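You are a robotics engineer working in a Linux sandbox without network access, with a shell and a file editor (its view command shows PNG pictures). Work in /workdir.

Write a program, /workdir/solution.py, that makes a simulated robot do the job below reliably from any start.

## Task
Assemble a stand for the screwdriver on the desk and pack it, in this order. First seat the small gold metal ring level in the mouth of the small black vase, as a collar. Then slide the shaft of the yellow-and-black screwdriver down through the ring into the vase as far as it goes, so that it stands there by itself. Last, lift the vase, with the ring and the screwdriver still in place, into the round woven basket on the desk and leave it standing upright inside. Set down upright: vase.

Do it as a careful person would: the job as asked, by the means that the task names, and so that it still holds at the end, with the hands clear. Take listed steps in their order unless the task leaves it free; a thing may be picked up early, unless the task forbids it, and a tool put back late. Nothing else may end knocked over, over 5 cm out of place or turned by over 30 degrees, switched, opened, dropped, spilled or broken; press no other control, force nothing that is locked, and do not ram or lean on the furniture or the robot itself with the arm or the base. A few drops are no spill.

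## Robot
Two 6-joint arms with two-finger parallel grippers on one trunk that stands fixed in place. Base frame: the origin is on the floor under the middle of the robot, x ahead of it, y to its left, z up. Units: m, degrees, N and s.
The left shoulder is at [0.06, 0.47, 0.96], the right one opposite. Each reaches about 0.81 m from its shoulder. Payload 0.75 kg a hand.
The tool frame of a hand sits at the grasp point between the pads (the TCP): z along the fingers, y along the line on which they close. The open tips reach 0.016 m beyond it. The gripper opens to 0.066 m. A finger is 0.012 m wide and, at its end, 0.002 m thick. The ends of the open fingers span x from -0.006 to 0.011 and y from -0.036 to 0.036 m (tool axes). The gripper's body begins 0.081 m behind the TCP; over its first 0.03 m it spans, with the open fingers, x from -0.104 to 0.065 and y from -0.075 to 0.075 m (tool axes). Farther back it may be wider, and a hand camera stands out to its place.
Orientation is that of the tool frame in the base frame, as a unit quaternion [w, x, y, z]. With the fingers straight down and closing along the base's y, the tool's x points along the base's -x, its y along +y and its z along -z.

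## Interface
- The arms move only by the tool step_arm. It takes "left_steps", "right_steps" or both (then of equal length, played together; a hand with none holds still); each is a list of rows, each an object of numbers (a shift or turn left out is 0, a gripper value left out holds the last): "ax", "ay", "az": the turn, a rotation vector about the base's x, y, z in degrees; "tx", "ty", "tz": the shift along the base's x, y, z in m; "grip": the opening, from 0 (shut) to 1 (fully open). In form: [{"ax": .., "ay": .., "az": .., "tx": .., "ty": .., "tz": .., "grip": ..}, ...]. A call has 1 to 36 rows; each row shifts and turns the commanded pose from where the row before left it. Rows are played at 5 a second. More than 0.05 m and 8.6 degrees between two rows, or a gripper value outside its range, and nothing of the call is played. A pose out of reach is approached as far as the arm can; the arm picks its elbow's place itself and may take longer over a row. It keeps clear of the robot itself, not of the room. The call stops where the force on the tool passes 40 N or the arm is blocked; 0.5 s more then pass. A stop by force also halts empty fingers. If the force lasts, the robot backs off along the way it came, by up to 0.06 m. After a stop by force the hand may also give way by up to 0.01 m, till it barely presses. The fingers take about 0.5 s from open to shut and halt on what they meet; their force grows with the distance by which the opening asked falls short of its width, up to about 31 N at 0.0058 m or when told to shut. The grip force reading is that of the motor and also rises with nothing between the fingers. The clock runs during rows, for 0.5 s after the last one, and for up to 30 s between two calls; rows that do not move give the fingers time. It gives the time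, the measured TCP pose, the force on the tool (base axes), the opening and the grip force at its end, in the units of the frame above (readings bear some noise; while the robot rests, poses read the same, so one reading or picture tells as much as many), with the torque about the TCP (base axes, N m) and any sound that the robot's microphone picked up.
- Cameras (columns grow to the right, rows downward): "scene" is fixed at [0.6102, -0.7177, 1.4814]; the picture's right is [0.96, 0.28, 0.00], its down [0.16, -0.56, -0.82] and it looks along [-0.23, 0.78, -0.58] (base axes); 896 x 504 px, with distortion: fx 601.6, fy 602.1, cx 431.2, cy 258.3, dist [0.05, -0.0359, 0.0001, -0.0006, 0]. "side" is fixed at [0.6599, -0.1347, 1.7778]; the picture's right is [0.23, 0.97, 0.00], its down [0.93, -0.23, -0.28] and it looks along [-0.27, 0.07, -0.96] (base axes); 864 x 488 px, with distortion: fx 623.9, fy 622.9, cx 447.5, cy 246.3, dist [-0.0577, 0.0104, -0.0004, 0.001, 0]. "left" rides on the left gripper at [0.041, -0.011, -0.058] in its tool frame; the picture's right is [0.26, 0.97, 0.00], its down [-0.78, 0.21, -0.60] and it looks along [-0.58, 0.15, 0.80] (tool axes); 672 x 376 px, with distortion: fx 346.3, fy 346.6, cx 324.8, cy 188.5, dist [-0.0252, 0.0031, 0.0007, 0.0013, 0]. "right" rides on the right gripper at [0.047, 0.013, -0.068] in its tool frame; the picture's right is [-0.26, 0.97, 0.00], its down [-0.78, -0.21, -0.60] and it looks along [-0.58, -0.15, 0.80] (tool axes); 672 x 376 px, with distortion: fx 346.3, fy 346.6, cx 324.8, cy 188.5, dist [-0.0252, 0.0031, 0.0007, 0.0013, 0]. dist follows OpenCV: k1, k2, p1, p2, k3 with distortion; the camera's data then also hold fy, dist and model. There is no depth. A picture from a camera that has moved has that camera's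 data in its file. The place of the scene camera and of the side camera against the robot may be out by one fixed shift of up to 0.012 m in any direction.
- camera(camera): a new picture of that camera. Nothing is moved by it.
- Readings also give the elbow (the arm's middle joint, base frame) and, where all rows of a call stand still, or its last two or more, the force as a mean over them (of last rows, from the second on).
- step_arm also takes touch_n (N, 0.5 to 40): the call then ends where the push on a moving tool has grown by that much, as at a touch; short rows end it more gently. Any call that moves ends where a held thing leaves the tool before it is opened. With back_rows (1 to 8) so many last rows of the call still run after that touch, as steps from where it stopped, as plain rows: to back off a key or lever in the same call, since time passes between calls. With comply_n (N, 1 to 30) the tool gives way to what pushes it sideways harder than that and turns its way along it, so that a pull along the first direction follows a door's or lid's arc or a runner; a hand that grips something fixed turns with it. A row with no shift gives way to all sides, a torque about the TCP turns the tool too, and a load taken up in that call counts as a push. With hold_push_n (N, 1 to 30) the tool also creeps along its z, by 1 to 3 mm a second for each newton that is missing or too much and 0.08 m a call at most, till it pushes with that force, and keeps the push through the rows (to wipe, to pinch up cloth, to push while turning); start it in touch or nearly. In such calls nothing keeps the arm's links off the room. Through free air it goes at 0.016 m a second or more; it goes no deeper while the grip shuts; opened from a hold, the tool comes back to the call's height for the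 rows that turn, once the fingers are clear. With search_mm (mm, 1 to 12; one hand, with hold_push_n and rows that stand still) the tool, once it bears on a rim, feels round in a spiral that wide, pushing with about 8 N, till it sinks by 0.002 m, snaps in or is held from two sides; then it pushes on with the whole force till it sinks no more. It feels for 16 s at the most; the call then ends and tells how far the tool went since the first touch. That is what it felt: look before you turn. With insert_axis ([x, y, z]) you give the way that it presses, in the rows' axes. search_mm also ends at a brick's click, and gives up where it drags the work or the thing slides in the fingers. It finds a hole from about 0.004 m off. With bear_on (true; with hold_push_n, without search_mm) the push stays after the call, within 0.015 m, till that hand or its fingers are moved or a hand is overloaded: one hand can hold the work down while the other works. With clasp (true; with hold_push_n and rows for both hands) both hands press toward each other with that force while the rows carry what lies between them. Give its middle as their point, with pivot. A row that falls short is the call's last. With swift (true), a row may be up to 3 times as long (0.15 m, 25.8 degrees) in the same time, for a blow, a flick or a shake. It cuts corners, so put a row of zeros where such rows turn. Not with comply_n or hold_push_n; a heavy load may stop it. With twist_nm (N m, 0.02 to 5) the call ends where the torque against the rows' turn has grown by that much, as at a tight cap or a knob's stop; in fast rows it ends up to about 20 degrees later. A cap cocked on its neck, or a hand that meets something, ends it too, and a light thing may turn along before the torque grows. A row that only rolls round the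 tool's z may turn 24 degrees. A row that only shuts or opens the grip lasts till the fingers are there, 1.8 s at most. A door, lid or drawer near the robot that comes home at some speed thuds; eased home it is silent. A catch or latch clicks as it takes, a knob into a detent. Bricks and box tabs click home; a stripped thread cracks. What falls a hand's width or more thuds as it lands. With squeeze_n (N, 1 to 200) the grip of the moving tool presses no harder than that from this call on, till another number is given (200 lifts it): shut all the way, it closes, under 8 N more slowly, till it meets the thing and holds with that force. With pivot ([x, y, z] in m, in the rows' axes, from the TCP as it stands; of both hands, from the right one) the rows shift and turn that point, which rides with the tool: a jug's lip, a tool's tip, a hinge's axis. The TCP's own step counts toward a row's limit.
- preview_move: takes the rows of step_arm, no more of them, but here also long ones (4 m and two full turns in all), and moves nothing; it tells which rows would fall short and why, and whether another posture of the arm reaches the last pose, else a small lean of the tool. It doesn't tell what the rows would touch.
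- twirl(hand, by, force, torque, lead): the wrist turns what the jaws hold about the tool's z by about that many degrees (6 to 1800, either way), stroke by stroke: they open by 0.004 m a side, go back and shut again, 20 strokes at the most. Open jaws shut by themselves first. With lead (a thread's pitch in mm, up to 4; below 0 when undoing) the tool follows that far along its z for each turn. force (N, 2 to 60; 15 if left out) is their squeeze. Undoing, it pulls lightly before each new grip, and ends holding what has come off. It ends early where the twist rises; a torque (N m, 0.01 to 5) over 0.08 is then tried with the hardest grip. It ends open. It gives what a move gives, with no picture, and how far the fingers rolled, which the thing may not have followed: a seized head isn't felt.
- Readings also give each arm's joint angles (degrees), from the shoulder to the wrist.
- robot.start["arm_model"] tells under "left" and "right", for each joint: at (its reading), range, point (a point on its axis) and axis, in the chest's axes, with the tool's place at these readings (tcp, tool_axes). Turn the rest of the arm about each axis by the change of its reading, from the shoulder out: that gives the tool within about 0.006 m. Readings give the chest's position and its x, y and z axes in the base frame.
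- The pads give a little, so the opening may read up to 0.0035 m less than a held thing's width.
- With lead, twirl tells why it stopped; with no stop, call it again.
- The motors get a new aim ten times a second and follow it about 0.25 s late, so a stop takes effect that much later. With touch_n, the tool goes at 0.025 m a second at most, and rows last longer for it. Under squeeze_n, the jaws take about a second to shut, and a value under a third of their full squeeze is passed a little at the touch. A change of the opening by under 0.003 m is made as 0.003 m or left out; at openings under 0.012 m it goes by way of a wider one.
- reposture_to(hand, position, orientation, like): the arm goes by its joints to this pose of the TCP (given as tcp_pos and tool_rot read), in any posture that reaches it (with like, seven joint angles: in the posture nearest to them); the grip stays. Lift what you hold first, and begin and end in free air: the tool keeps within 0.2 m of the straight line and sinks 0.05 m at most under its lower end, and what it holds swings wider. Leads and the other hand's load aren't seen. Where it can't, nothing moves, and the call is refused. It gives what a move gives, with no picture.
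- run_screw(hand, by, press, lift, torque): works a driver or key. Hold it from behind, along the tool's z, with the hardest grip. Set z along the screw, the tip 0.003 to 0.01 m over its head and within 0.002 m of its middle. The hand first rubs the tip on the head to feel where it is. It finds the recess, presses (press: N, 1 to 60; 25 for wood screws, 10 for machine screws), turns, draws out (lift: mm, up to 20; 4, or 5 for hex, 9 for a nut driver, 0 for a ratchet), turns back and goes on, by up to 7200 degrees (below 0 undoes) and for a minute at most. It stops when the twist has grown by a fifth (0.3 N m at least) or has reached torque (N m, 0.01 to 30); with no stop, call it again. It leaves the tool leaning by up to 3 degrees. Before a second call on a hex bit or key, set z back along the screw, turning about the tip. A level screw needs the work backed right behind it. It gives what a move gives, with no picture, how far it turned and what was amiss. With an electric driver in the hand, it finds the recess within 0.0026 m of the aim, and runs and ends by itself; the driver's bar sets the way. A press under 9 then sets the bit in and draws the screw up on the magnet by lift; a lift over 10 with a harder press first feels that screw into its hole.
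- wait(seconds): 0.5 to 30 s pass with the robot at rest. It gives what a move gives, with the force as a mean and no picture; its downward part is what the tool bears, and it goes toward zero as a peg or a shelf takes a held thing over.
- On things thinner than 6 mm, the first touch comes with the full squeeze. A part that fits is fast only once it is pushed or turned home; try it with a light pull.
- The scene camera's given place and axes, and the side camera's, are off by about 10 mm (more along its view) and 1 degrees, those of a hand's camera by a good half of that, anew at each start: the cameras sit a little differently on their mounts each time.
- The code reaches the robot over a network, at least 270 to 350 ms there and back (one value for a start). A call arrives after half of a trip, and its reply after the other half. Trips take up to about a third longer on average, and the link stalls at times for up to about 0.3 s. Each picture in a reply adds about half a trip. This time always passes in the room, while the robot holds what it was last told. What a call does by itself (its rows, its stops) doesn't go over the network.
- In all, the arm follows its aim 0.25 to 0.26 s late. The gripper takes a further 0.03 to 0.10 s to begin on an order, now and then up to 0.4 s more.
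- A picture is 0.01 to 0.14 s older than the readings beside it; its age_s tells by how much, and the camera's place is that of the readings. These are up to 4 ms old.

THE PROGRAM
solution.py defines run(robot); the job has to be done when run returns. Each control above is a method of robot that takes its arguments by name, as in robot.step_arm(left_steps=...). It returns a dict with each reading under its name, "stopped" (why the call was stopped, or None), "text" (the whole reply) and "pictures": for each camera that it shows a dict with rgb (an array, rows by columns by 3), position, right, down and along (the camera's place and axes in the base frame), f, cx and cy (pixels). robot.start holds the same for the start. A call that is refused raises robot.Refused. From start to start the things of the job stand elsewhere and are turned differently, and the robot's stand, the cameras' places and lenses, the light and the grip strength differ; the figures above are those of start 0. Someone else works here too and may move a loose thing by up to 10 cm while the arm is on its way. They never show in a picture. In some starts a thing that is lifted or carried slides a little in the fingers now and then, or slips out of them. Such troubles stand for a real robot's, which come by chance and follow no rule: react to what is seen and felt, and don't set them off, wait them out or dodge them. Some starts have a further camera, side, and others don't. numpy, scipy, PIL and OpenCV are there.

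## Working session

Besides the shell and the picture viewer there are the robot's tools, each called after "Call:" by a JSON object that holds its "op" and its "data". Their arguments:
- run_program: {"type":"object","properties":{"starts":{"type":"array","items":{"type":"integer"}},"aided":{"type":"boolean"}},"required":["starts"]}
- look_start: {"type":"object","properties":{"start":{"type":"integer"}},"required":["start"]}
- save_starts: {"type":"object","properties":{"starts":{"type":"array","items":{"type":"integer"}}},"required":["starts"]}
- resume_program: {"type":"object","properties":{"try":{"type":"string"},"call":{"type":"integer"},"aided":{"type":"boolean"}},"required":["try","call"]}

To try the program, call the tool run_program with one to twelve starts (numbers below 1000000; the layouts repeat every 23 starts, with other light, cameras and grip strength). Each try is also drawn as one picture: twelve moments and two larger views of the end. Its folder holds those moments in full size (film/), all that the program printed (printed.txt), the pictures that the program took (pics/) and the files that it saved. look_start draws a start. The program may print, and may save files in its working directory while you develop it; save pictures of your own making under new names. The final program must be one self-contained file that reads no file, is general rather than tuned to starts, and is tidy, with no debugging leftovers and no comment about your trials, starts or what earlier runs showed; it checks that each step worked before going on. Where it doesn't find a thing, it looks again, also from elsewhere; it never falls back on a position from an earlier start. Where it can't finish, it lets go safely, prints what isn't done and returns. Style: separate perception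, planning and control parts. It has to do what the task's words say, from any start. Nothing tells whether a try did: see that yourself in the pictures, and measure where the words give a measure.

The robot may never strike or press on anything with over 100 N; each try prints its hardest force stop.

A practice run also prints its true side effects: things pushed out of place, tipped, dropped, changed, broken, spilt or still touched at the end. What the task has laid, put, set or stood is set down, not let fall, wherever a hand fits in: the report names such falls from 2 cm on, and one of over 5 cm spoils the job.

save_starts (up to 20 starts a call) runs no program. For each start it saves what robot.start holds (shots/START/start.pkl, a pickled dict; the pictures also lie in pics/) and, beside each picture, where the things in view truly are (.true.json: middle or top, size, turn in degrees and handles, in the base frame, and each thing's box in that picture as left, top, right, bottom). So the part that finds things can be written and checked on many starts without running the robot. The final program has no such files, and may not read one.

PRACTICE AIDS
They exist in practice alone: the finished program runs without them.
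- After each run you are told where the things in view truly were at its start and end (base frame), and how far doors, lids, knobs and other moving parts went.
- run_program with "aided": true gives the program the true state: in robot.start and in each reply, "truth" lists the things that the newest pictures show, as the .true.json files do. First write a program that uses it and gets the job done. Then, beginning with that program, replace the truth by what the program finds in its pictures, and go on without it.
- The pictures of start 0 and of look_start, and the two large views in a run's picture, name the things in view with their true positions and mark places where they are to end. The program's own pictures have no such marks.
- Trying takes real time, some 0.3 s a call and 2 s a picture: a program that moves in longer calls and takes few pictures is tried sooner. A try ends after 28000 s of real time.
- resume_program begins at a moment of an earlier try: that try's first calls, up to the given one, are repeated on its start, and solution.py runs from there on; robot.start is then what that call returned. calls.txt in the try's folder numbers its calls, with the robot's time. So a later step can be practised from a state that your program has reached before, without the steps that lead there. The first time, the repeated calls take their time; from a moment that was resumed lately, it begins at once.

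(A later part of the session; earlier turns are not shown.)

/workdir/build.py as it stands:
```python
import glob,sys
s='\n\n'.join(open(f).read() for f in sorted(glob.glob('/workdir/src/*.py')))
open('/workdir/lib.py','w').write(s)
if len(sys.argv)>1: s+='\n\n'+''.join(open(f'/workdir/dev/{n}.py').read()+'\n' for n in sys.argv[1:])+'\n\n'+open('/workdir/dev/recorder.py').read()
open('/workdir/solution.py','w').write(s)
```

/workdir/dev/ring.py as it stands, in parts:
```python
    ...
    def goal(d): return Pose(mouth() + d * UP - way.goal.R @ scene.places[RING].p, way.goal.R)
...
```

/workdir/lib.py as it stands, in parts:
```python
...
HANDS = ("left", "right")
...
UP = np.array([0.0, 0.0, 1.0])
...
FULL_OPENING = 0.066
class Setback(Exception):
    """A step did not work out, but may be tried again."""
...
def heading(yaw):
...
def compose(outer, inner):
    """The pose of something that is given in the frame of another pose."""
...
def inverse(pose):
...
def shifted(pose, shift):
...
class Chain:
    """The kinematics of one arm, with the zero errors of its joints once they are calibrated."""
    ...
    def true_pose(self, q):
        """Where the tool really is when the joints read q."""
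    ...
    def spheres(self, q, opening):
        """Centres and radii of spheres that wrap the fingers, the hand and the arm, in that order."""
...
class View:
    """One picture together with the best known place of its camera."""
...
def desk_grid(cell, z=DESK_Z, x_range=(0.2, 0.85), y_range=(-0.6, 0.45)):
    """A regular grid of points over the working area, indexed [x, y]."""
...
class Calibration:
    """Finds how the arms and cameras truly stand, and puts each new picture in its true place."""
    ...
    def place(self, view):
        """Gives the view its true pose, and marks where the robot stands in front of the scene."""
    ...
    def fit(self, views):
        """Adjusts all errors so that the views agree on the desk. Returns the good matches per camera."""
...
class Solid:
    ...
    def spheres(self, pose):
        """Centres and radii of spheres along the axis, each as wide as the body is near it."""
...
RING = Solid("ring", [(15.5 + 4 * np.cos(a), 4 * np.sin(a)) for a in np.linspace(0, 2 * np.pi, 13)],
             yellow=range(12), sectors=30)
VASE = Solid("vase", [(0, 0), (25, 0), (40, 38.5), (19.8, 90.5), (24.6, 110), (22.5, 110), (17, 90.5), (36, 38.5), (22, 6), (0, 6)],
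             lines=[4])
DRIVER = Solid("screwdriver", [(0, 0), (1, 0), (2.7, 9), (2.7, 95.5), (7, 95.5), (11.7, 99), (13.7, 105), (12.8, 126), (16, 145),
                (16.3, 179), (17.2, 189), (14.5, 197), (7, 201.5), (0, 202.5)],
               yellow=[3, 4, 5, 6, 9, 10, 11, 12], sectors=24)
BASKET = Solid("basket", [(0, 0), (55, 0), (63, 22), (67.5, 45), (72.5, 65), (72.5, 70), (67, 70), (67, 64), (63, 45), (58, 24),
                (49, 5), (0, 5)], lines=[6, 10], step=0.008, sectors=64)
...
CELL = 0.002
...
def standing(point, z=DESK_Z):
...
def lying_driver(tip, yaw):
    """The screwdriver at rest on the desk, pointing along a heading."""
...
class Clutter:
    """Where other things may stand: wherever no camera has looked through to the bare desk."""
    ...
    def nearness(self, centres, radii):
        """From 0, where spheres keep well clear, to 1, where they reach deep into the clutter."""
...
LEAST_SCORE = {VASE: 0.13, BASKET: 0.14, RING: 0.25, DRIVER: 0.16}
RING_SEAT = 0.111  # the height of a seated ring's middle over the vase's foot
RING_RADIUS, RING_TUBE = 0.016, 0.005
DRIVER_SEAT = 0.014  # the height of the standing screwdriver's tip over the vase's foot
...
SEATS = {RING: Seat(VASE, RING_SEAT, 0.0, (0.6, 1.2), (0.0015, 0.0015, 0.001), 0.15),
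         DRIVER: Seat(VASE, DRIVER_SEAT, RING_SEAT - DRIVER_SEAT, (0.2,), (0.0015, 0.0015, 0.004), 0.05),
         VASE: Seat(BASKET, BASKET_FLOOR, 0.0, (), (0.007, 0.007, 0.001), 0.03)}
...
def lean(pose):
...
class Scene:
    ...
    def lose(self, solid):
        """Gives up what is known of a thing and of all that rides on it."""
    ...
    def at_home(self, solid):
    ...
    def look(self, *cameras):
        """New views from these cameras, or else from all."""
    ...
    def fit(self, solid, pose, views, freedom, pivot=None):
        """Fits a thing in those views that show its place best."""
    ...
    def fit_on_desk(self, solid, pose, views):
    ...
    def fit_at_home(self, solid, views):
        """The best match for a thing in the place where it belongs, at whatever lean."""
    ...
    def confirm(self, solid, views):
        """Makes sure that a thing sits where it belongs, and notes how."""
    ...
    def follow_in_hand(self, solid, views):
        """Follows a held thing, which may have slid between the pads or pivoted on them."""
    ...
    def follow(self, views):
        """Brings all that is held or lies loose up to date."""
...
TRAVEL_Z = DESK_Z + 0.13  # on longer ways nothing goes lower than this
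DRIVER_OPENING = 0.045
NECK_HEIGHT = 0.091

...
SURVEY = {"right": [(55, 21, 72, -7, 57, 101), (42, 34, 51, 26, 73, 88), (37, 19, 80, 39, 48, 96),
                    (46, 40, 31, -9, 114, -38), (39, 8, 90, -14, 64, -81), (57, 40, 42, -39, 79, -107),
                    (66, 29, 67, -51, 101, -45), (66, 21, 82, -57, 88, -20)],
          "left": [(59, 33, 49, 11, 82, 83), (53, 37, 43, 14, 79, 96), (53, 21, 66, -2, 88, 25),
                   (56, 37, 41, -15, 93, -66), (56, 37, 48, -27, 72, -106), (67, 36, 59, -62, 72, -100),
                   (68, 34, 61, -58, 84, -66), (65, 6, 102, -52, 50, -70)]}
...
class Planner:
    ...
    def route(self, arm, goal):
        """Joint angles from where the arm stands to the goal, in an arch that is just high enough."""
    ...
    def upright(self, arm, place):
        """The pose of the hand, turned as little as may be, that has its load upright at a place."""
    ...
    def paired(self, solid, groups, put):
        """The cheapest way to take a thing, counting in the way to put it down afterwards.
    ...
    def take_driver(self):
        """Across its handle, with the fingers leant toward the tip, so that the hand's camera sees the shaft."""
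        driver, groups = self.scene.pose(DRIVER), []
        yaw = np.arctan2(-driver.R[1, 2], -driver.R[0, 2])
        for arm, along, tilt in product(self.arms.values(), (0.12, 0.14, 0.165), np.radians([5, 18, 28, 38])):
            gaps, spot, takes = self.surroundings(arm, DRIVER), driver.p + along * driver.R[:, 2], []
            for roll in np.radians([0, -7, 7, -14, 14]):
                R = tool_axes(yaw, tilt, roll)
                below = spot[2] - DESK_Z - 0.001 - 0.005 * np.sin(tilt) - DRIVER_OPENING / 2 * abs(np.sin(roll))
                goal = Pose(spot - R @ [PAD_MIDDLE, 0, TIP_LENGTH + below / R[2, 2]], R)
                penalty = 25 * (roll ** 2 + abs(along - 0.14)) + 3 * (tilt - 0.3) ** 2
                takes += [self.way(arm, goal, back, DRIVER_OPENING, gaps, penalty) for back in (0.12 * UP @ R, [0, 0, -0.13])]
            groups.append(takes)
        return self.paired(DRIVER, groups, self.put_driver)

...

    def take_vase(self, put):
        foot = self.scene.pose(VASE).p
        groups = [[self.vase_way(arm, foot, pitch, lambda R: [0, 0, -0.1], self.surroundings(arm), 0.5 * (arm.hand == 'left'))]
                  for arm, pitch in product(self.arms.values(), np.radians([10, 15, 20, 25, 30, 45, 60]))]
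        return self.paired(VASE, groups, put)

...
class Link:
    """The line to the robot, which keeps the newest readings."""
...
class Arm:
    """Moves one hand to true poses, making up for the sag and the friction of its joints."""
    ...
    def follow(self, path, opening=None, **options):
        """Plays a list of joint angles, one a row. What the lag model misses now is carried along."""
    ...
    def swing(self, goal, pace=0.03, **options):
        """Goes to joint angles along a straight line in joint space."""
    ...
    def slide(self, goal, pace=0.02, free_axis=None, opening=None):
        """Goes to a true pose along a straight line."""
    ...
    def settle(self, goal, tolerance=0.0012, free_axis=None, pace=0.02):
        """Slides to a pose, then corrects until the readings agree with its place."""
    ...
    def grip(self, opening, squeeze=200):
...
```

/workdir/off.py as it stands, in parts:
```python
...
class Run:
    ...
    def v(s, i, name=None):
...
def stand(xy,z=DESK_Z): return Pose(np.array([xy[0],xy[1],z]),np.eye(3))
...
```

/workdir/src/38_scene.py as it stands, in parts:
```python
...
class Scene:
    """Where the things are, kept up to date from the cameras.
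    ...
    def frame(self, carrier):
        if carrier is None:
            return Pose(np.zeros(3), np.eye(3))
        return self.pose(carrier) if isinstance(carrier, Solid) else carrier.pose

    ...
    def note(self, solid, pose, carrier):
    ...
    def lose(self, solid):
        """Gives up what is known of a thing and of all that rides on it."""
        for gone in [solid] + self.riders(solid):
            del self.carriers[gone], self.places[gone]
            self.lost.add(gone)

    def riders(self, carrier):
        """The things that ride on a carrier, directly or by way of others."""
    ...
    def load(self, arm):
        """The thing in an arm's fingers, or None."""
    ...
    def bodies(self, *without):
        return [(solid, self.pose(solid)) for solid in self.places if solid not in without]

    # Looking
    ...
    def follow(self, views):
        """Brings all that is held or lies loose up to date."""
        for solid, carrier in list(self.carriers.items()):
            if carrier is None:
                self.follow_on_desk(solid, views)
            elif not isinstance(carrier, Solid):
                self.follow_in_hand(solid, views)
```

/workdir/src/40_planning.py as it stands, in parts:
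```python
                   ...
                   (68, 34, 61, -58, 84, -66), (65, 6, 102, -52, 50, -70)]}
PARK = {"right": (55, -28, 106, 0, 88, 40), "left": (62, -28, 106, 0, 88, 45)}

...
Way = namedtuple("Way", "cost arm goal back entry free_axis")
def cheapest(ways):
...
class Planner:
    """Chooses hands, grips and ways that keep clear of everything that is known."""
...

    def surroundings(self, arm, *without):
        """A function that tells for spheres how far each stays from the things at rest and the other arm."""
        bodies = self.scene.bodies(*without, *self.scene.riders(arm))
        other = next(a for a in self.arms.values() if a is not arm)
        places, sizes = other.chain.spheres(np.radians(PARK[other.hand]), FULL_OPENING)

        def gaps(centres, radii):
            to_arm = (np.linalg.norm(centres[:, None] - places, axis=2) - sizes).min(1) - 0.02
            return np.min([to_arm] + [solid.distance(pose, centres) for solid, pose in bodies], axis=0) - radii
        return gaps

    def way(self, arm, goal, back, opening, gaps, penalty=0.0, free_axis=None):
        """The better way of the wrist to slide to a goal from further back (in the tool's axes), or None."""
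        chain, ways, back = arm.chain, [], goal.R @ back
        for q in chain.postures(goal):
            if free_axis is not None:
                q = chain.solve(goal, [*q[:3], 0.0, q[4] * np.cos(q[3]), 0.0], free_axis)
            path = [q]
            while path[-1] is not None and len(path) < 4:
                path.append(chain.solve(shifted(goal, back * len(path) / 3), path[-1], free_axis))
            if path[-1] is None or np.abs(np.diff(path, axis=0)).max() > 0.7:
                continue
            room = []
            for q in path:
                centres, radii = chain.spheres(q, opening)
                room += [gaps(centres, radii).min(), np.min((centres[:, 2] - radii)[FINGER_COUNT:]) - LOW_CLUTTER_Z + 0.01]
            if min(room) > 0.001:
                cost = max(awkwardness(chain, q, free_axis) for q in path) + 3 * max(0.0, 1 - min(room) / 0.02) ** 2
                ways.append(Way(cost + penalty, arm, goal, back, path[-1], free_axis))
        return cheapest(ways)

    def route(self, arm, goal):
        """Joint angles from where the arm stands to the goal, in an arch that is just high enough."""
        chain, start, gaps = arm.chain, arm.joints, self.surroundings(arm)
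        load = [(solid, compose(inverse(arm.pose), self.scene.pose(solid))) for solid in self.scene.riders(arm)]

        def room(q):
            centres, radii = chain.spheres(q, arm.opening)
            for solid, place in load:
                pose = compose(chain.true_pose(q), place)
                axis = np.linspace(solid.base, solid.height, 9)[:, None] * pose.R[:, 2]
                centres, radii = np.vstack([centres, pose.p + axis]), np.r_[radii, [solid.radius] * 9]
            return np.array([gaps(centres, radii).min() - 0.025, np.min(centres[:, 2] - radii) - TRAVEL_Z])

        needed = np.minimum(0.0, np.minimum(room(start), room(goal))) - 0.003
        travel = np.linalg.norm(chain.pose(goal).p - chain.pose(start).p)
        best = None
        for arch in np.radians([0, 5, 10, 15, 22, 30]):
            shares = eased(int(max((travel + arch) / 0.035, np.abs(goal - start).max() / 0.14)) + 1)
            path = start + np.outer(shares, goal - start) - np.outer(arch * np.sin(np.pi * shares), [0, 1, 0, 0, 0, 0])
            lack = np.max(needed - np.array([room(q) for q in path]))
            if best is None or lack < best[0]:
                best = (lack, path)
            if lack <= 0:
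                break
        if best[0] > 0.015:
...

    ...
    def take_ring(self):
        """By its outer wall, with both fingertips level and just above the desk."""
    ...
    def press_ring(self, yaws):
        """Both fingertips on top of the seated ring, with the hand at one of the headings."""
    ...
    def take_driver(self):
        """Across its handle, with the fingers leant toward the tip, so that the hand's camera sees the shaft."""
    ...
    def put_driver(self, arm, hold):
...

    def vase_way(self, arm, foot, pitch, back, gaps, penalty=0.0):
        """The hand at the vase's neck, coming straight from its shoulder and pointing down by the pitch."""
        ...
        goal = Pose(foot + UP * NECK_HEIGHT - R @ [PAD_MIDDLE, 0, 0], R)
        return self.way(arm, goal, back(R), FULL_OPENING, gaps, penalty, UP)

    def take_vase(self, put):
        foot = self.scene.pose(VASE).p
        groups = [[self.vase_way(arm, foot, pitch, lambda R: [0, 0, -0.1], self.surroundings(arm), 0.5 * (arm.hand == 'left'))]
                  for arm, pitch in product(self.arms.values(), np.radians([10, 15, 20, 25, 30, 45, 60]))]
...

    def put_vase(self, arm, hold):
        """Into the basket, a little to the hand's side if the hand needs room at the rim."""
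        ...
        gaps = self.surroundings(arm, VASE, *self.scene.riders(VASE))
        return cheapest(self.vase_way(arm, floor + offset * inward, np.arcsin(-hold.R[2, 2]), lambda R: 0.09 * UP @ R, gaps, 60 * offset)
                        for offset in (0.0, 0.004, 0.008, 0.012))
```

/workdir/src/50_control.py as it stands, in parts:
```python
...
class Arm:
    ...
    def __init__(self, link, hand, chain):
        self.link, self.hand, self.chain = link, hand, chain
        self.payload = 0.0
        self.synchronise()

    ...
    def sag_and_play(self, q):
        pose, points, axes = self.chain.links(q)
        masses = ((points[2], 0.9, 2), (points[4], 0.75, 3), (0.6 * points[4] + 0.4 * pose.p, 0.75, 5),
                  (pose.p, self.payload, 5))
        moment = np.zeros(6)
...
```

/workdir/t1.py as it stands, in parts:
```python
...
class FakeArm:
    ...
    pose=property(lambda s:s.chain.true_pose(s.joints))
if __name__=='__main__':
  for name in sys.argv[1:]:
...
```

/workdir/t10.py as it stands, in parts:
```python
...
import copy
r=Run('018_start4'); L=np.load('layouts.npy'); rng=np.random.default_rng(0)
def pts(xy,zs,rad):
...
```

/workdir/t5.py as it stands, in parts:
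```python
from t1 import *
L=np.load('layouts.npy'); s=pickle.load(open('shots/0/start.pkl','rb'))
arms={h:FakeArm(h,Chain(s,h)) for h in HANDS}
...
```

View /workdir/v/m.png

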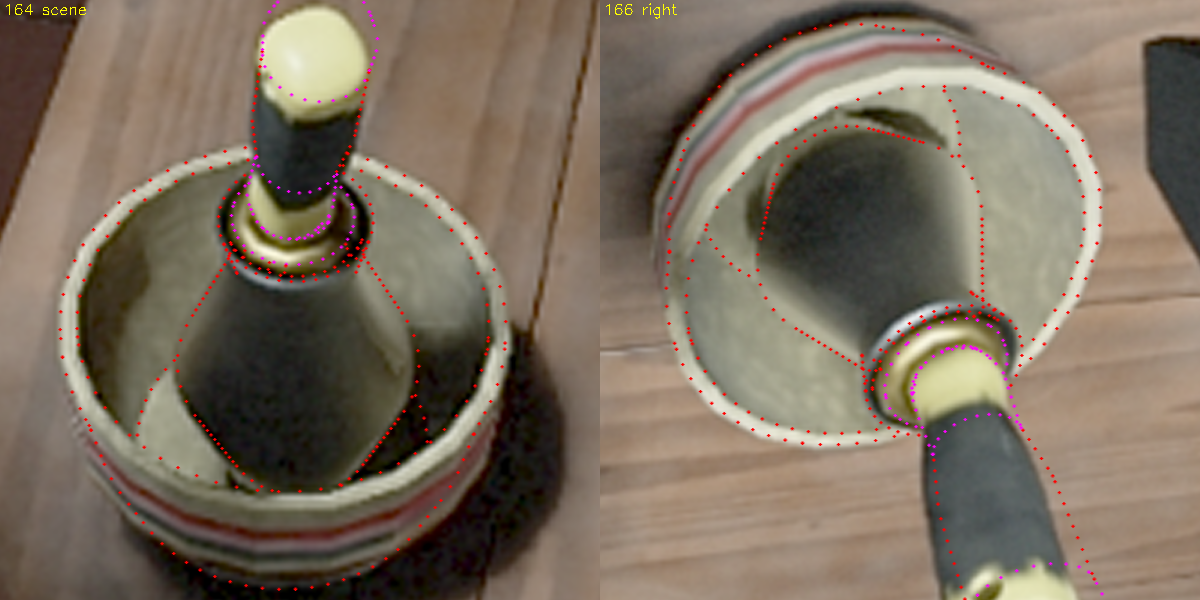

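```bash
cd /workdir && python3 - <<'EOF'
p='src/38_scene.py'; s=open(p).read()
s=s.replace('''        """Gives up what is known of a thing and of all that rides on it."""
        for gone in [solid] + self.riders(solid):
            del self.carriers[gone], self.places[gone]
            self.lost.add(gone)
''','''        """Marks a thing as being somewhere else. What rides on it is expected to be with it."""
        self.note(solid, self.pose(solid), None)
        self.lost.add(solid)
''')
s=s.replace('''        return [(solid, self.pose(solid)) for solid in self.places if solid not in without]
''','''        unknown = self.lost.union(*map(self.riders, self.lost))
        return [(solid, self.pose(solid)) for solid in self.places if solid not in unknown and solid not in without]
''')
s=s.replace('''            if carrier is None:
                self.follow_on_desk''','''            if solid in self.lost or isinstance(carrier, Solid):
                continue
            if carrier is None:
                self.follow_on_desk''').replace("            elif not isinstance(carrier, Solid):\n","            else:\n")
open(p,'w').write(s)

p='src/40_planning.py'; s=open(p).read()
s=s.replace('PARK = {"right": (55, -28, 106, 0, 88, 40), "left": (62, -28, 106, 0, 88, 45)}','PARK = {"right": (55, -28, 106, 0, 86, -10), "left": (62, -28, 106, 0, 90, 8)}\nRAISED = np.array([0, -14, 0, 0, 0, 0])  # takes a survey pose above the standing screwdriver')
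s=s.replace('''    def surroundings(self, arm, *without):''','''    def surroundings(self, arm, *without, other_parked=True):''')
s=s.replace('''other.chain.spheres(np.radians(PARK[other.hand]), FULL_OPENING)''','''other.chain.spheres(np.radians(PARK[other.hand]) if other_parked else other.joints, FULL_OPENING)''')
s=s.replace("chain, start, gaps = arm.chain, arm.joints, self.surroundings(arm)","chain, start, gaps = arm.chain, arm.joints, self.surroundings(arm, other_parked=False)")
s=s.replace('''            for solid, place in load:
                pose = compose(chain.true_pose(q), place)
                axis = np.linspace(solid.base, solid.height, 9)[:, None] * pose.R[:, 2]
                centres, radii = np.vstack([centres, pose.p + axis]), np.r_[radii, [solid.radius] * 9]
''','''            for solid, place in load:
                more_centres, more_radii = solid.spheres(compose(chain.true_pose(q), place))
                centres, radii = np.vstack([centres, more_centres]), np.r_[radii, more_radii]
''')
s=s.replace('''    def way(self, arm, goal, back, opening, gaps, penalty=0.0, free_axis=None):''','''    def way(self, arm, goal, back, opening, gaps, penalty=0.0, free_axis=None, wariness=4.0):''')
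s=s.replace('''            room = []
''','''            room, crowding = [], 0.0
''')
s=s.replace('''LOW_CLUTTER_Z + 0.01]
''','''LOW_CLUTTER_Z + 0.01]
                crowding = max(crowding, self.scene.clutter.nearness(centres, radii))
''')
s=s.replace("ways.append(Way(cost + penalty, arm","ways.append(Way(cost + penalty + wariness * crowding, arm")
s=s.replace('''    def vase_way(self, arm, foot, pitch, back, gaps, penalty=0.0):''','''    def vase_way(self, arm, foot, pitch, back, gaps, **weights):''')
s=s.replace("gaps, penalty, UP)","gaps, free_axis=UP, **weights)")
s=s.replace(", self.surroundings(arm), 0.5 * (arm.hand == 'left'))]",", self.surroundings(arm))]")
s=s.replace('''        return cheapest(self.vase_way(arm, floor + offset * inward, np.arcsin(-hold.R[2, 2]), lambda R: 0.09 * UP @ R, gaps, 60 * offset)
                        for offset in (0.0, 0.004, 0.008, 0.012))''','''        return cheapest(self.vase_way(arm, floor + offset * inward, np.arcsin(-hold.R[2, 2]), lambda R: 0.09 * UP @ R, gaps,
                                      penalty=60 * offset, wariness=0.0) for offset in (0.0, 0.004, 0.008, 0.012))''')
open(p,'w').write(s)
p='src/50_control.py'; s=open(p).read()
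s=s.replace("        self.payload = 0.0\n","")
s=s.replace('''(0.6 * points[4] + 0.4 * pose.p, 0.75, 5),
                  (pose.p, self.payload, 5))''','''(0.6 * points[4] + 0.4 * pose.p, 0.75, 5))''')
open(p,'w').write(s)
EOF
cat > t4.py <<'EOF'
import os; os.environ['OMP_NUM_THREADS']=os.environ['OPENBLAS_NUM_THREADS']='1'
from t1 import *
L=np.load('layouts.npy'); s=pickle.load(open('shots/0/start.pkl','rb'))
arms={h:FakeArm(h,Chain(s,h)) for h in HANDS}
def d(w): return 'None' if not w else '%s %.1f %s'%(w.arm.hand[0],w.cost,np.degrees(w.entry).round().astype(int))
def fake_clutter(l):
    g=desk_grid(CELL); box=lambda c,h:np.all(np.abs(g[...,:2]-c)<h,axis=-1)
    taken=box(l[:2]+[.01,.165],[.03,.055])|box(l[:2]+[.22,.05],[.12,.1])|box([l[0]+.145,l[7]-.08-.15],[.14,.145])|box([.6,l[1]+.45],[.96-l[0]-.31,.18])
    c=Clutter.__new__(Clutter); c.corner=g[0,0,:2]; c.gaps=CELL*(ndimage.distance_transform_edt(~taken)-ndimage.distance_transform_edt(taken)); return c
def build(l):
    sc=Scene(None,None); sc.clutter=fake_clutter(l)
    sc.note(VASE,standing(l[0:2]),None); sc.note(RING,standing(l[2:4],.8045),None); sc.note(DRIVER,lying_driver(l[4:6]+[.1,0],0),None); sc.note(BASKET,standing(l[6:8]),None)
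    return sc
def plan(sc):
    pl=Planner(arms,sc); v=sc.pose(VASE).p; w=pl.take_ring(); out=f'{v[:2].round(2)}'
    out+=f' ring {w.arm.hand[0]} {w.cost:.1f} t{np.degrees(np.arcsin(-w.goal.R[2,0])):.0f}' if w else ' ring NONE'
    sc.note(RING,standing(v,.911),VASE); w=pl.press_ring([0,np.pi]); out+=f' press {w.arm.hand[0]} {w.cost:.1f}' if w else ' press NONE'
    w=pl.take_driver()
    if w:
        h=compose(inverse(sc.pose(DRIVER)),w.goal); p=pl.put_driver(w.arm,h)
        out+=f' | drv {w.cost-p.cost:.1f} t{np.degrees(np.arcsin(w.goal.R[0,2])):.0f} r{np.degrees(np.arcsin(w.goal.R[1,2])):.0f} a{h.p[2]:.3f} put {p.arm.hand[0]} {p.cost:.1f}'
    else: out+=' | drv NONE'
    sc.note(DRIVER,standing(v,.812),VASE)
    w=pl.take_vase(pl.put_vase)
    if w:
        h=compose(inverse(sc.pose(VASE)),w.goal); p=pl.put_vase(w.arm,h)
        out+=f' | vase {w.arm.hand[0]} {w.cost-p.cost:.1f} p{np.degrees(np.arcsin(-w.goal.R[2,2])):.0f} put {p.cost:.1f}'
    else: out+=' | vase NONE'
    return out
def displaced(seed):
    rng=np.random.default_rng(seed); l=L[seed%23]; s=[VASE,RING,DRIVER,BASKET,VASE][seed%5]
    for k in range(300):
        sc=build(l); dv=rng.uniform(.05,.1)*heading(rng.uniform(0,6.28)); p=shifted(sc.pose(s),dv); c,r=s.spheres(p)
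        if s is BASKET: c=c[-1:]; r=r[-1:]
        g=ndimage.map_coordinates(sc.clutter.gaps,(c[:,:2]-sc.clutter.corner).T/CELL,order=1,mode='nearest')
        ok=np.min(g-r)>.012 and np.min(c[:,0]-r*.7)>l[0]-.06
        for o,q in sc.bodies(s):
            c2,r2=o.spheres(q); ok&=np.min(np.linalg.norm(c[:,None,:2]-c2[:,:2],axis=2)-r[:,None]-r2)>.012
        if ok: sc.note(s,p,None); return f'{seed} {s.name[:4]} {dv[:2].round(2)} '+plan(sc)
    return f'{seed} none'
if __name__=='__main__':
    from multiprocessing import Pool
    if sys.argv[1]=='base':
        def f(i): return f'{i} '+plan(build(L[i]))
        print('\n'.join(Pool(2).map(f,range(23))))
    else: print('\n'.join(Pool(2).map(displaced,range(int(sys.argv[1]),int(sys.argv[2])),1)))
EOF
python3 build.py && time python3 t4.py base
```

```text
0 [0.42 0.08] ring l 1.3 t20 press l 0.0 | drv 3.0 t28 r-12 a0.143 put r 0.2 | vase r 1.0 p30 put 0.0
1 [0.37 0.18] ring l 0.0 t-0 press l 0.0 | drv 0.2 t18 r0 a0.139 put r 0.3 | vase r 1.0 p30 put 0.0
2 [0.37 0.13] ring l 0.3 t10 press l 0.0 | drv 0.2 t18 r0 a0.139 put r 0.1 | vase r 1.0 p30 put 0.0
3 [0.37 0.13] ring l 0.3 t10 press l 0.0 | drv 0.7 t18 r0 a0.119 put r 0.3 | vase r 1.0 p30 put 0.0
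4 [0.32 0.18] ring l 0.0 t-0 press l 0.0 | drv 1.3 t18 r-7 a0.120 put l 0.2 | vase r 1.0 p30 put 0.0
5 [0.32 0.18] ring l 0.0 t-0 press l 0.0 | drv 1.1 t18 r-7 a0.140 put l 0.1 | vase r 1.0 p30 put 0.0
6 [0.37 0.13] ring l 0.3 t10 press l 0.0 | drv 1.7 t18 r-7 a0.120 put r 0.2 | vase r 1.0 p30 put 0.0
7 [0.37 0.18] ring l 0.0 t-0 press l 0.0 | drv 1.5 t18 r-7 a0.140 put l 0.1 | vase r 1.0 p30 put 0.0
8 [0.37 0.13] ring l 0.3 t10 press l 0.0 | drv 3.5 t28 r-12 a0.143 put r 0.2 | vase r 1.0 p30 put 0.0
9 [0.37 0.13] ring l 0.3 t10 press l 0.0 | drv 0.9 t18 r0 a0.163 put r 0.2 | vase r 1.0 p30 put 0.0
10 [0.37 0.13] ring l 0.3 t10 press l 0.0 | drv 3.0 t28 r-12 a0.143 put r 0.2 | vase r 1.0 p30 put 0.0
11 [0.37 0.13] ring l 0.3 t10 press l 0.0 | drv 0.5 t18 r-7 a0.140 put r 0.1 | vase r 1.0 p30 put 0.0
12 [0.42 0.13] ring l 0.3 t10 press l 0.0 | drv 1.9 t18 r0 a0.119 put r 0.3 | vase r 1.0 p30 put 0.0
13 [0.37 0.13] ring l 0.3 t10 press l 0.0 | drv 0.7 t18 r0 a0.163 put r 0.2 | vase r 1.0 p30 put 0.0
14 [0.37 0.18] ring l 0.0 t-0 press l 0.0 | drv 1.7 t28 r-6 a0.141 put l 0.1 | vase r 1.0 p30 put 0.0
15 [0.37 0.13] ring l 0.3 t10 press l 0.0 | drv 0.0 t18 r0 a0.139 put r 0.1 | vase r 1.0 p30 put 0.0
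16 [0.37 0.13] ring l 0.3 t10 press l 0.0 | drv 0.0 t18 r0 a0.139 put r 0.1 | vase r 1.0 p30 put 0.0
17 [0.32 0.18] ring l 0.0 t-0 press l 0.0 | drv 0.7 t18 r0 a0.119 put r 0.3 | vase r 1.0 p30 put 0.0
18 [0.42 0.18] ring l 0.3 t10 press l 0.0 | drv 1.1 t18 r7 a0.140 put r 0.7 | vase r 1.0 p30 put 0.0
19 [0.32 0.18] ring l 0.0 t-0 press l 0.0 | drv 0.0 t18 r0 a0.139 put r 0.2 | vase r 1.0 p30 put 0.0
20 [0.37 0.08] ring l 0.4 t10 press l 0.0 | drv 1.3 t18 r-7 a0.164 put r 0.1 | vase r 1.0 p30 put 0.0
21 [0.37 0.08] ring l 0.4 t10 press l 0.0 | drv 0.7 t18 r0 a0.163 put r 0.1 | vase r 1.0 p30 put 0.0
22 [0.32 0.18] ring l 0.0 t-0 press l 0.0 | drv 1.1 t18 r-7 a0.120 put l 0.2 | vase r 1.0 p30 put 0.0
real	0m36.357s
user	1m9.229s
sys	0m0.139s
```

```bash
cd /workdir && time python3 t4.py 0 230 > v/disp.txt; grep -c . v/disp.txt; grep -E "NONE|none" v/disp.txt; echo; awk '{for(i=1;i<=NF;i++) if($i ~ /^[0-9]+\.[0-9]$/ && $i>3.6){print; break}}' v/disp.txt | grep -v NONE | head -30
```

```text
230
18 bask [0.1  0.02] [0.42 0.18] ring l 0.3 t10 press l 0.0 | drv NONE | vase r 1.0 p30 put 0.0
38 bask [0.07 0.01] [0.37 0.13] ring l 0.3 t10 press l 0.0 | drv NONE | vase r 1.0 p30 put 0.0
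63 bask [0.06 0.01] [0.32 0.18] ring l 0.0 t-0 press l 0.0 | drv NONE | vase r 1.0 p30 put 0.0
73 bask [0.06 0.01] [0.32 0.18] ring l 0.0 t-0 press l 0.0 | drv NONE | vase r 1.0 p30 put 0.0
82 scre [ 0.06 -0.01] [0.37 0.13] ring l 0.3 t10 press l 0.0 | drv NONE | vase r 1.0 p30 put 0.0
103 bask [0.06 0.01] [0.37 0.13] ring l 0.3 t10 press l 0.0 | drv NONE | vase r 1.0 p30 put 0.0
218 bask [0.06 0.01] [0.37 0.13] ring l 0.3 t10 press l 0.0 | drv NONE | vase r 1.0 p30 put 0.0
223 bask [0.06 0.01] [0.37 0.13] ring l 0.3 t10 press l 0.0 | drv NONE | vase r 1.0 p30 put 0.0

54 vase [0.03 0.05] [0.4  0.18] ring l 0.3 t10 press l 0.0 | drv 3.8 t28 r-12 a0.167 put l 0.1 | vase r 1.0 p30 put 0.0
58 bask [0.08 0.  ] [0.42 0.13] ring l 0.3 t10 press l 0.0 | drv 4.1 t28 r-12 a0.167 put r 0.4 | vase r 1.0 p30 put 0.0
86 ring [0.04 0.07] [0.32 0.18] ring l 3.7 t-0 press l 0.0 | drv 0.7 t18 r0 a0.119 put r 0.3 | vase r 1.0 p30 put 0.0
88 bask [0.08 0.01] [0.32 0.18] ring l 0.0 t-0 press l 0.0 | drv 3.7 t18 r-13 a0.121 put l 0.2 | vase r 1.0 p30 put 0.0
98 bask [0.06 0.02] [0.37 0.13] ring l 0.3 t10 press l 0.0 | drv 3.7 t28 r-12 a0.167 put r 0.2 | vase r 1.0 p30 put 0.0
100 vase [0.05 0.05] [0.42 0.18] ring l 0.3 t10 press l 0.0 | drv 3.8 t28 r-12 a0.167 put l 0.1 | vase r 1.9 p30 put 0.0
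118 bask [0.07 0.02] [0.37 0.13] ring l 0.3 t10 press l 0.0 | drv 3.9 t28 r-12 a0.167 put r 0.2 | vase r 1.0 p30 put 0.0
153 bask [0.1 0. ] [0.37 0.13] ring l 0.3 t10 press l 0.0 | drv 3.8 t28 r-12 a0.143 put r 0.2 | vase r 1.0 p30 put 0.0
161 ring [0.04 0.07] [0.42 0.08] ring r 7.0 t-20 press l 0.0 | drv 3.0 t28 r-12 a0.143 put r 0.2 | vase r 1.0 p30 put 0.0
169 vase [0.02 0.06] [0.39 0.19] ring l 0.3 t10 press l 0.0 | drv 3.8 t28 r-12 a0.167 put l 0.1 | vase r 1.0 p30 put 0.0
176 ring [0.04 0.08] [0.37 0.13] ring l 4.5 t-0 press l 0.0 | drv 0.0 t18 r0 a0.139 put r 0.1 | vase r 1.0 p30 put 0.0
178 bask [0.06 0.01] [0.32 0.18] ring l 0.0 t-0 press l 0.0 | drv 4.8 t28 r-12 a0.167 put l 0.1 | vase r 1.0 p30 put 0.0
203 bask [0.07 0.01] [0.32 0.18] ring l 0.0 t-0 press l 0.0 | drv 4.0 t18 r-13 a0.121 put l 0.2 | vase r 1.0 p30 put 0.0
213 bask [0.06 0.02] [0.37 0.13] ring l 0.3 t10 press l 0.0 | drv 4.0 t28 r-12 a0.167 put r 0.2 | vase r 1.0 p30 put 0.0
215 vase [0.02 0.06] [0.39 0.19] ring l 0.3 t10 press l 0.0 | drv 3.8 t28 r-12 a0.167 put l 0.1 | vase r 1.0 p30 put 0.0
real	6m2.493s
user	11m56.022s
sys	0m1.891s
```

```bash
cd /workdir && python3 - <<'EOF'
p='src/40_planning.py'; s=open(p).read()
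s=s.replace("np.radians([0, -7, 7, -14, 14])","np.radians([0, -7, 7, -14, 14, -21, 21])")
s+='''
    def put_back(self, arm, origin):
        """To a free spot of the desk, near the pose from which the load was taken."""
        solid, gaps, ways = self.scene.load(arm), self.surroundings(arm), []
        for shift in product((0.0, 0.03, 0.06), (0.0, -0.03, 0.03, -0.06, 0.06), [0.0]):
            pose = shifted(origin, shift)
            goal, spheres = compose(pose, inverse(self.scene.places[solid])), solid.spheres(pose)
            if gaps(*spheres).min() > 0.005:
                penalty = 20 * np.linalg.norm(shift) + 10 * self.scene.clutter.nearness(*spheres)
                ways.append(self.way(arm, goal, 0.09 * UP @ goal.R, OPENINGS[solid], gaps, penalty, UP if solid is VASE else None))
        return cheapest(ways)
'''
s=s.replace("DRIVER_OPENING = 0.045\n","OPENINGS = {RING: FULL_OPENING, DRIVER: 0.045, VASE: FULL_OPENING}  # of the fingers, as they come to each thing\n")
s=s.replace("DRIVER_OPENING","OPENINGS[DRIVER]")
s=s.replace("    def take_vase(self, put):","    def take_vase(self):").replace("self.paired(VASE, groups, put)","self.paired(VASE, groups, self.put_vase)")
open(p,'w').write(s)
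EOF
sed -i 's/pl.take_vase(pl.put_vase)/pl.take_vase()/' t4.py
cat > src/60_job.py <<'EOF'
# ======================================================================================
# The job
# ======================================================================================

WIDTHS = {RING: (0.036, 0.045), DRIVER: (0.02, 0.037), VASE: (0.034, 0.052)}  # openings that mean a good grip
SQUEEZE = {RING: 20, DRIVER: 200, VASE: 200}
LEVEL, ASKEW = np.radians([6, 20])
STEPS = {RING: "seating the ring level in the vase's mouth", DRIVER: "standing the screwdriver in the vase",
         VASE: "standing the vase in the basket"}
MOST_SETBACKS, MOST_REPEATS = 16, 5


def required(way, purpose):
    if way is None:
        raise Setback(f"there is no way to {purpose}")
    return way


class Job:
    """Does the three steps in their order, and looks before and after each."""

    def __init__(self, robot):
        self.link = Link(robot)
        chains = {hand: Chain(robot.start, hand) for hand in HANDS}
        self.calibration = Calibration(chains, robot.start["pictures"])
        self.arms = {hand: Arm(self.link, hand, chains[hand]) for hand in HANDS}
        self.scene = Scene(self.link, self.calibration)
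        self.planner = Planner(self.arms, self.scene)
        self.retreat = None  # the working arm, the pose where it is clear again, and its free axis
        self.origins = {}
        self.presses, self.ring_is_level, self.checked = 0, False, False

    # Deciding what comes next

    def work(self):
        """Takes step after step. After a setback it draws back and goes on from how things then stand."""
        setbacks = []
        while len(setbacks) < MOST_SETBACKS and all(setbacks.count(one) < MOST_REPEATS for one in setbacks):
            try:
                self.recover()
                while not self.checked:
                    self.step()
                print("Done: the vase stands in the basket, with the ring and the screwdriver in place.")
                return
            except Setback as setback:
                print(f"Setback: {setback}.")
                setbacks.append(str(setback))
        self.give_up()

    def is_done(self, solid):
        return self.scene.at_home(solid) and (solid is not RING or self.ring_is_level)

    def holder(self):
        return next((arm for arm in self.arms.values() if self.scene.load(arm)), None)

    def step(self):
        holder = self.holder()
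        due = next((solid for solid in STEPS if not self.is_done(solid)), None)
        if self.scene.clutter is None:
            self.get_bearings()
        elif self.scene.lost:
            self.find()
        elif holder and self.scene.load(holder) is due:
            {RING: self.seat_ring, DRIVER: self.stand_driver, VASE: self.pack_vase}[due](holder)
        elif holder:
            self.put_back(holder)
        elif due is RING and self.scene.at_home(RING):
            self.level_ring()
        elif due:
            self.take(due)
        else:
            self.check_result()

    def recover(self):
        """Notes whether the load has been lost, and gets the working hand clear."""
        holder = self.holder()
        if holder and not self.holds(holder, self.scene.load(holder)):
            self.scene.lose(self.scene.load(holder))
        self.withdraw()

    def give_up(self):
        """Sets down what is held, clears the hands away as far as that works, and tells what is left to do."""
        for action in (self.recover, lambda: self.holder() and self.put_back(self.holder()), self.park_all):
            try:
                action()
            except Setback as setback:
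                print(f"Setback: {setback}.")
        for solid, step in STEPS.items():
            if not self.is_done(solid):
                print(f"Not done: {step}.")
        if all(map(self.is_done, STEPS)):
            print("Not done: the final check.")

    # Getting about

    def park(self, arm):
        goal = np.radians(PARK[arm.hand])
        if np.abs(arm.joints - goal).max() > 0.1:
            arm.follow(self.planner.route(arm, goal), None if self.scene.load(arm) else FULL_OPENING)

    def park_all(self, but=None):
        for arm in self.arms.values():
            if arm is not but and self.scene.load(arm) is not VASE:
                self.park(arm)

    def enter(self, way, opening=None):
        """Clears the other arm away and brings this one to the start of its way."""
        self.park_all(but=way.arm)
        start = shifted(way.goal, way.back)
        if self.scene.load(way.arm) is VASE:
            way.arm.slide(start, pace=0.015, free_axis=UP)
        else:
            way.arm.follow(self.planner.route(way.arm, way.entry), opening)
        self.retreat = (way.arm, start, way.free_axis)

    def withdraw(self):
        if self.retreat:
            (arm, pose, free_axis), self.retreat = self.retreat, None
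            arm.slide(pose, free_axis=free_axis)

    # Looking

    def get_bearings(self):
        """Looks the desk over from many places with both hands, calibrates, and finds what is where."""
        views = []
        for hand in ("left", "right"):
            self.arms[hand].swing(np.radians(PARK[hand]))
        for hand in ("right", "left"):
            for angles in SURVEY[hand]:
                self.arms[hand].swing(np.radians(angles), pace=0.04)
                views += self.scene.look(hand)
            self.arms[hand].swing(np.radians(PARK[hand]), pace=0.04)
        latest = self.scene.look()
        views += [View(name, picture, self.link.robot.start) for name, picture in self.link.robot.start["pictures"].items()]
        matches = self.calibration.fit(views + latest)
        if min(matches[hand] for hand in HANDS) < 100:
            raise Setback("the pictures of the desk do not agree well enough")
        self.scene.find(latest)
        self.scene.find(views + latest)
        self.scene.clutter = Clutter(views + latest, self.scene.bodies())

    def find(self):
        """Looks for what is lost from where the arms wait, and then with each empty hand from above the desk."""
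        self.park_all()
        views = self.scene.look()
        self.scene.find(views)
        for arm in self.arms.values():
            if self.scene.lost and self.scene.carriers.get(VASE) in self.arms.values():
                self.put_back(self.holder())
                self.park_all()
            if self.scene.lost and not self.scene.load(arm):
                for angles in SURVEY[arm.hand]:
                    arm.follow(self.planner.route(arm, np.radians(angles + RAISED)))
                    views = self.scene.look(arm.hand) + views
                self.park(arm)
                self.scene.find(views)
        if self.scene.lost:
            raise Setback(" and ".join(sorted(f"the {solid.name}" for solid in self.scene.lost)) + " cannot be found")
        if self.scene.at_home(DRIVER):
            self.scene.confirm(DRIVER, views)

    def watch(self):
        """Checks that the load is still held and that nothing has been moved. Returns the views by camera."""
        views = self.scene.look()
        holder = self.holder()
        if holder and not self.holds(holder, self.scene.load(holder)):
            raise Setback(f"the {self.scene.load(holder).name} is no longer held")
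        self.scene.follow(views)
        return {view.name: view for view in views}

    def check_result(self):
        self.park_all()
        views = self.scene.look()
        self.scene.follow(views)
        self.scene.confirm(VASE, views)
        self.scene.confirm(DRIVER, views)
        self.checked = True

    # Taking and letting go

    @staticmethod
    def holds(arm, solid):
        return WIDTHS[solid][0] < arm.opening < WIDTHS[solid][1]

    def take(self, solid):
        """Comes closer in stages with a look at each, grips the thing and lifts it."""
        plan = {RING: self.planner.take_ring, DRIVER: self.planner.take_driver, VASE: self.planner.take_vase}[solid]
        way = required(plan(), f"take the {solid.name}")
        arm, hold = way.arm, compose(inverse(self.scene.pose(solid)), way.goal)
        self.enter(way, OPENINGS[solid])
        self.watch()
        for share in (0.55, 0.25):
            arm.slide(shifted(compose(self.scene.pose(solid), hold), share * way.back), free_axis=way.free_axis)
            self.watch()
        pose = self.origins[solid] = self.scene.pose(solid)
        arm.settle(compose(pose, hold), 0.0012 if solid is RING else 0.002, way.free_axis)
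        arm.grip(0.0, SQUEEZE[solid])
        if not self.holds(arm, solid):
            arm.grip(OPENINGS[solid])
            self.scene.lose(solid)
            raise Setback(f"the fingers did not get a good grip on the {solid.name}")
        aside = arm.pose.R[:, 1] * (arm.pose.R[:, 1] @ (arm.pose.p - compose(pose, hold).p))
        self.scene.note(solid, shifted(pose, aside), arm)
        self.retreat = (arm, shifted(arm.pose, 0.09 * UP if solid is VASE else way.back), way.free_axis)
        self.withdraw()
        self.watch()

    def let_go(self, way, opening, carrier, back):
        """Opens the fingers and draws them straight back from the load."""
        solid = self.scene.load(way.arm)
        self.scene.note(solid, self.scene.pose(solid), carrier)
        way.arm.grip(opening)
        self.retreat = (way.arm, shifted(way.arm.pose, -back * way.arm.pose.R[:, 2]), way.free_axis)
        self.withdraw()

    def put_back(self, arm):
        """Sets the load down on the desk again, to be found and taken afresh."""
        solid = self.scene.load(arm)
        way = required(self.planner.put_back(arm, self.origins[solid]), f"put the {solid.name} back")
        self.enter(way)
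        arm.settle(shifted(way.goal, 0.008 * UP), 0.002, way.free_axis)
        arm.slide(shifted(way.goal, -0.001 * UP), pace=0.003, free_axis=way.free_axis)
        self.let_go(way, OPENINGS[solid], None, 0.09)
        self.scene.lose(solid)

    def bring(self, arm, plan):
        """Carries the load to the start of the way to its home. Without such a way it is put back."""
        solid = self.scene.load(arm)
        way = plan(arm, inverse(self.scene.places[solid]))
        if way is None:
            self.put_back(arm)
        self.enter(required(way, f"bring the {solid.name} to the {SEATS[solid].home.name} as it is held"))
        return way

    # The three steps

    def seat_ring(self, arm):
        way = self.bring(arm, self.planner.put_ring)

        def aim(offset):
            return self.planner.upright(arm, self.scene.pose(VASE).p + UP * (VASE.height + 0.003) + offset)

        for offset in (0.45 * way.back, 0.007 * UP):
            self.watch()
            arm.settle(aim(offset), 0.002)
        own = [self.watch()[arm.hand]]
        self.scene.follow_in_hand(RING, own)
        mouth = self.scene.fit_on_desk(VASE, self.scene.pose(VASE), own)
        if mouth.score > 2 * LEAST_SCORE[VASE]:
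            self.scene.note(VASE, mouth.pose, None)
        arm.settle(aim(0.0005 * UP), 0.001)
        self.presses, self.ring_is_level = 0, False
        self.let_go(way, 0.048, VASE, 0.05)
        self.scene.confirm(RING, self.scene.look())

    def level_ring(self):
        """Presses the ring home with both fingertips, one of them following its high side down."""
        ring = self.scene.pose(RING)
        tilt = lean(ring)
        across = np.arctan2(ring.R[1, 2], ring.R[0, 2]) + np.pi / 2
        yaws = across + np.arange(0, 2 * np.pi, np.pi if tilt > LEVEL else np.pi / 6)
        way = required(self.planner.press_ring(yaws), "press the ring home")
        arm, hold = way.arm, compose(inverse(self.scene.pose(VASE)), way.goal)
        self.enter(way, 2 * RING_RADIUS * np.cos(tilt) - 0.002)
        self.watch()

        def aim(height):
            return shifted(compose(self.scene.pose(VASE), hold), height * UP)

        arm.settle(aim(RING_RADIUS * np.sin(tilt) + 0.005))
        for angle in np.arange(tilt - 0.25, 0.15, -0.25):
            arm.slide(aim(RING_RADIUS * np.sin(angle)), pace=0.002, opening=2 * RING_RADIUS * np.cos(angle) - 0.002)
        arm.slide(aim(-0.005), pace=0.002, opening=2 * RING_RADIUS - 0.003)
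        self.withdraw()
        self.presses += 1
        self.scene.confirm(RING, self.scene.look())
        if lean(self.scene.pose(RING)) > LEVEL * (1 + self.presses) / 2:
            raise Setback("the ring is not level yet")
        self.ring_is_level = True

    def stand_driver(self, arm):
        way = self.bring(arm, self.planner.put_driver)
        ring = self.scene.fit_at_home(RING, list(self.watch().values()))
        if ring.score < LEAST_SCORE[RING] or lean(ring.pose) > ASKEW:
            self.ring_is_level = False
            self.scene.lose(RING)
            raise Setback("the ring no longer sits level in the vase")

        def aim(height):
            return self.planner.upright(arm, self.scene.pose(VASE).p + UP * height)

        for height in (RING_SEAT + 0.02, RING_SEAT - 0.015, DRIVER_SEAT + 0.02):
            arm.settle(aim(height), 0.002)
            self.watch()
        arm.slide(aim(DRIVER_SEAT - 0.002), pace=0.004)
        self.let_go(way, 0.06, VASE, 0.07)
        self.scene.confirm(DRIVER, self.scene.look())

    def pack_vase(self, arm):
        way = self.bring(arm, self.planner.put_vase)
        spot = compose(way.goal, self.scene.places[VASE]).p - self.scene.pose(BASKET).p

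        def aim(height):
            return self.planner.upright(arm, self.scene.pose(BASKET).p + spot + UP * height)

        self.watch()
        arm.slide(aim(0.02), pace=0.015, free_axis=UP)
        self.watch()
        arm.settle(aim(0.008), 0.002, UP)
        arm.slide(aim(-0.003), pace=0.003, free_axis=UP)
        self.let_go(way, FULL_OPENING, BASKET, 0.09)


def run(robot):
    Job(robot).work()
EOF
cat > dev/log.py <<'EOF'
_run = run
def main(rec):
    import builtins
    step = Job.step; trail = []
    def tr(name):
        t = [v for k, v in rec.T.items() if k.endswith(name)]
        return f"{name} {t[0]['centre']} {t[0]['tilt']}" if t else ""
    for n in "get_bearings find take seat_ring level_ring stand_driver pack_vase put_back check_result".split():
        def wrap(f, n=n):
            def g(self, *a):
                rec.notes.setdefault("steps", []).append((len(rec.log) - 1, n, getattr(a[0], "name", getattr(a[0], "hand", "")) if a else ""))
                return f(self, *a)
            return g
        setattr(Job, n, wrap(getattr(Job, n)))
    def pr(s): builtins.print(len(rec.log) - 1, s); rec.notes.setdefault("said", []).append((len(rec.log) - 1, s))
    globals()["print"] = pr
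    try: _run(rec)
    finally: globals()["print"] = builtins.print
    print(" ".join(f"{i}:{n[:4]}{'-' + a[0] if a else ''}" for i, n, a in rec.notes["steps"]))
EOF
python3 build.py log && python3 -m pyflakes lib.py 2>&1 | head; python3 -c "import solution"
```

```text
python3.13: No module named pyflakes
```

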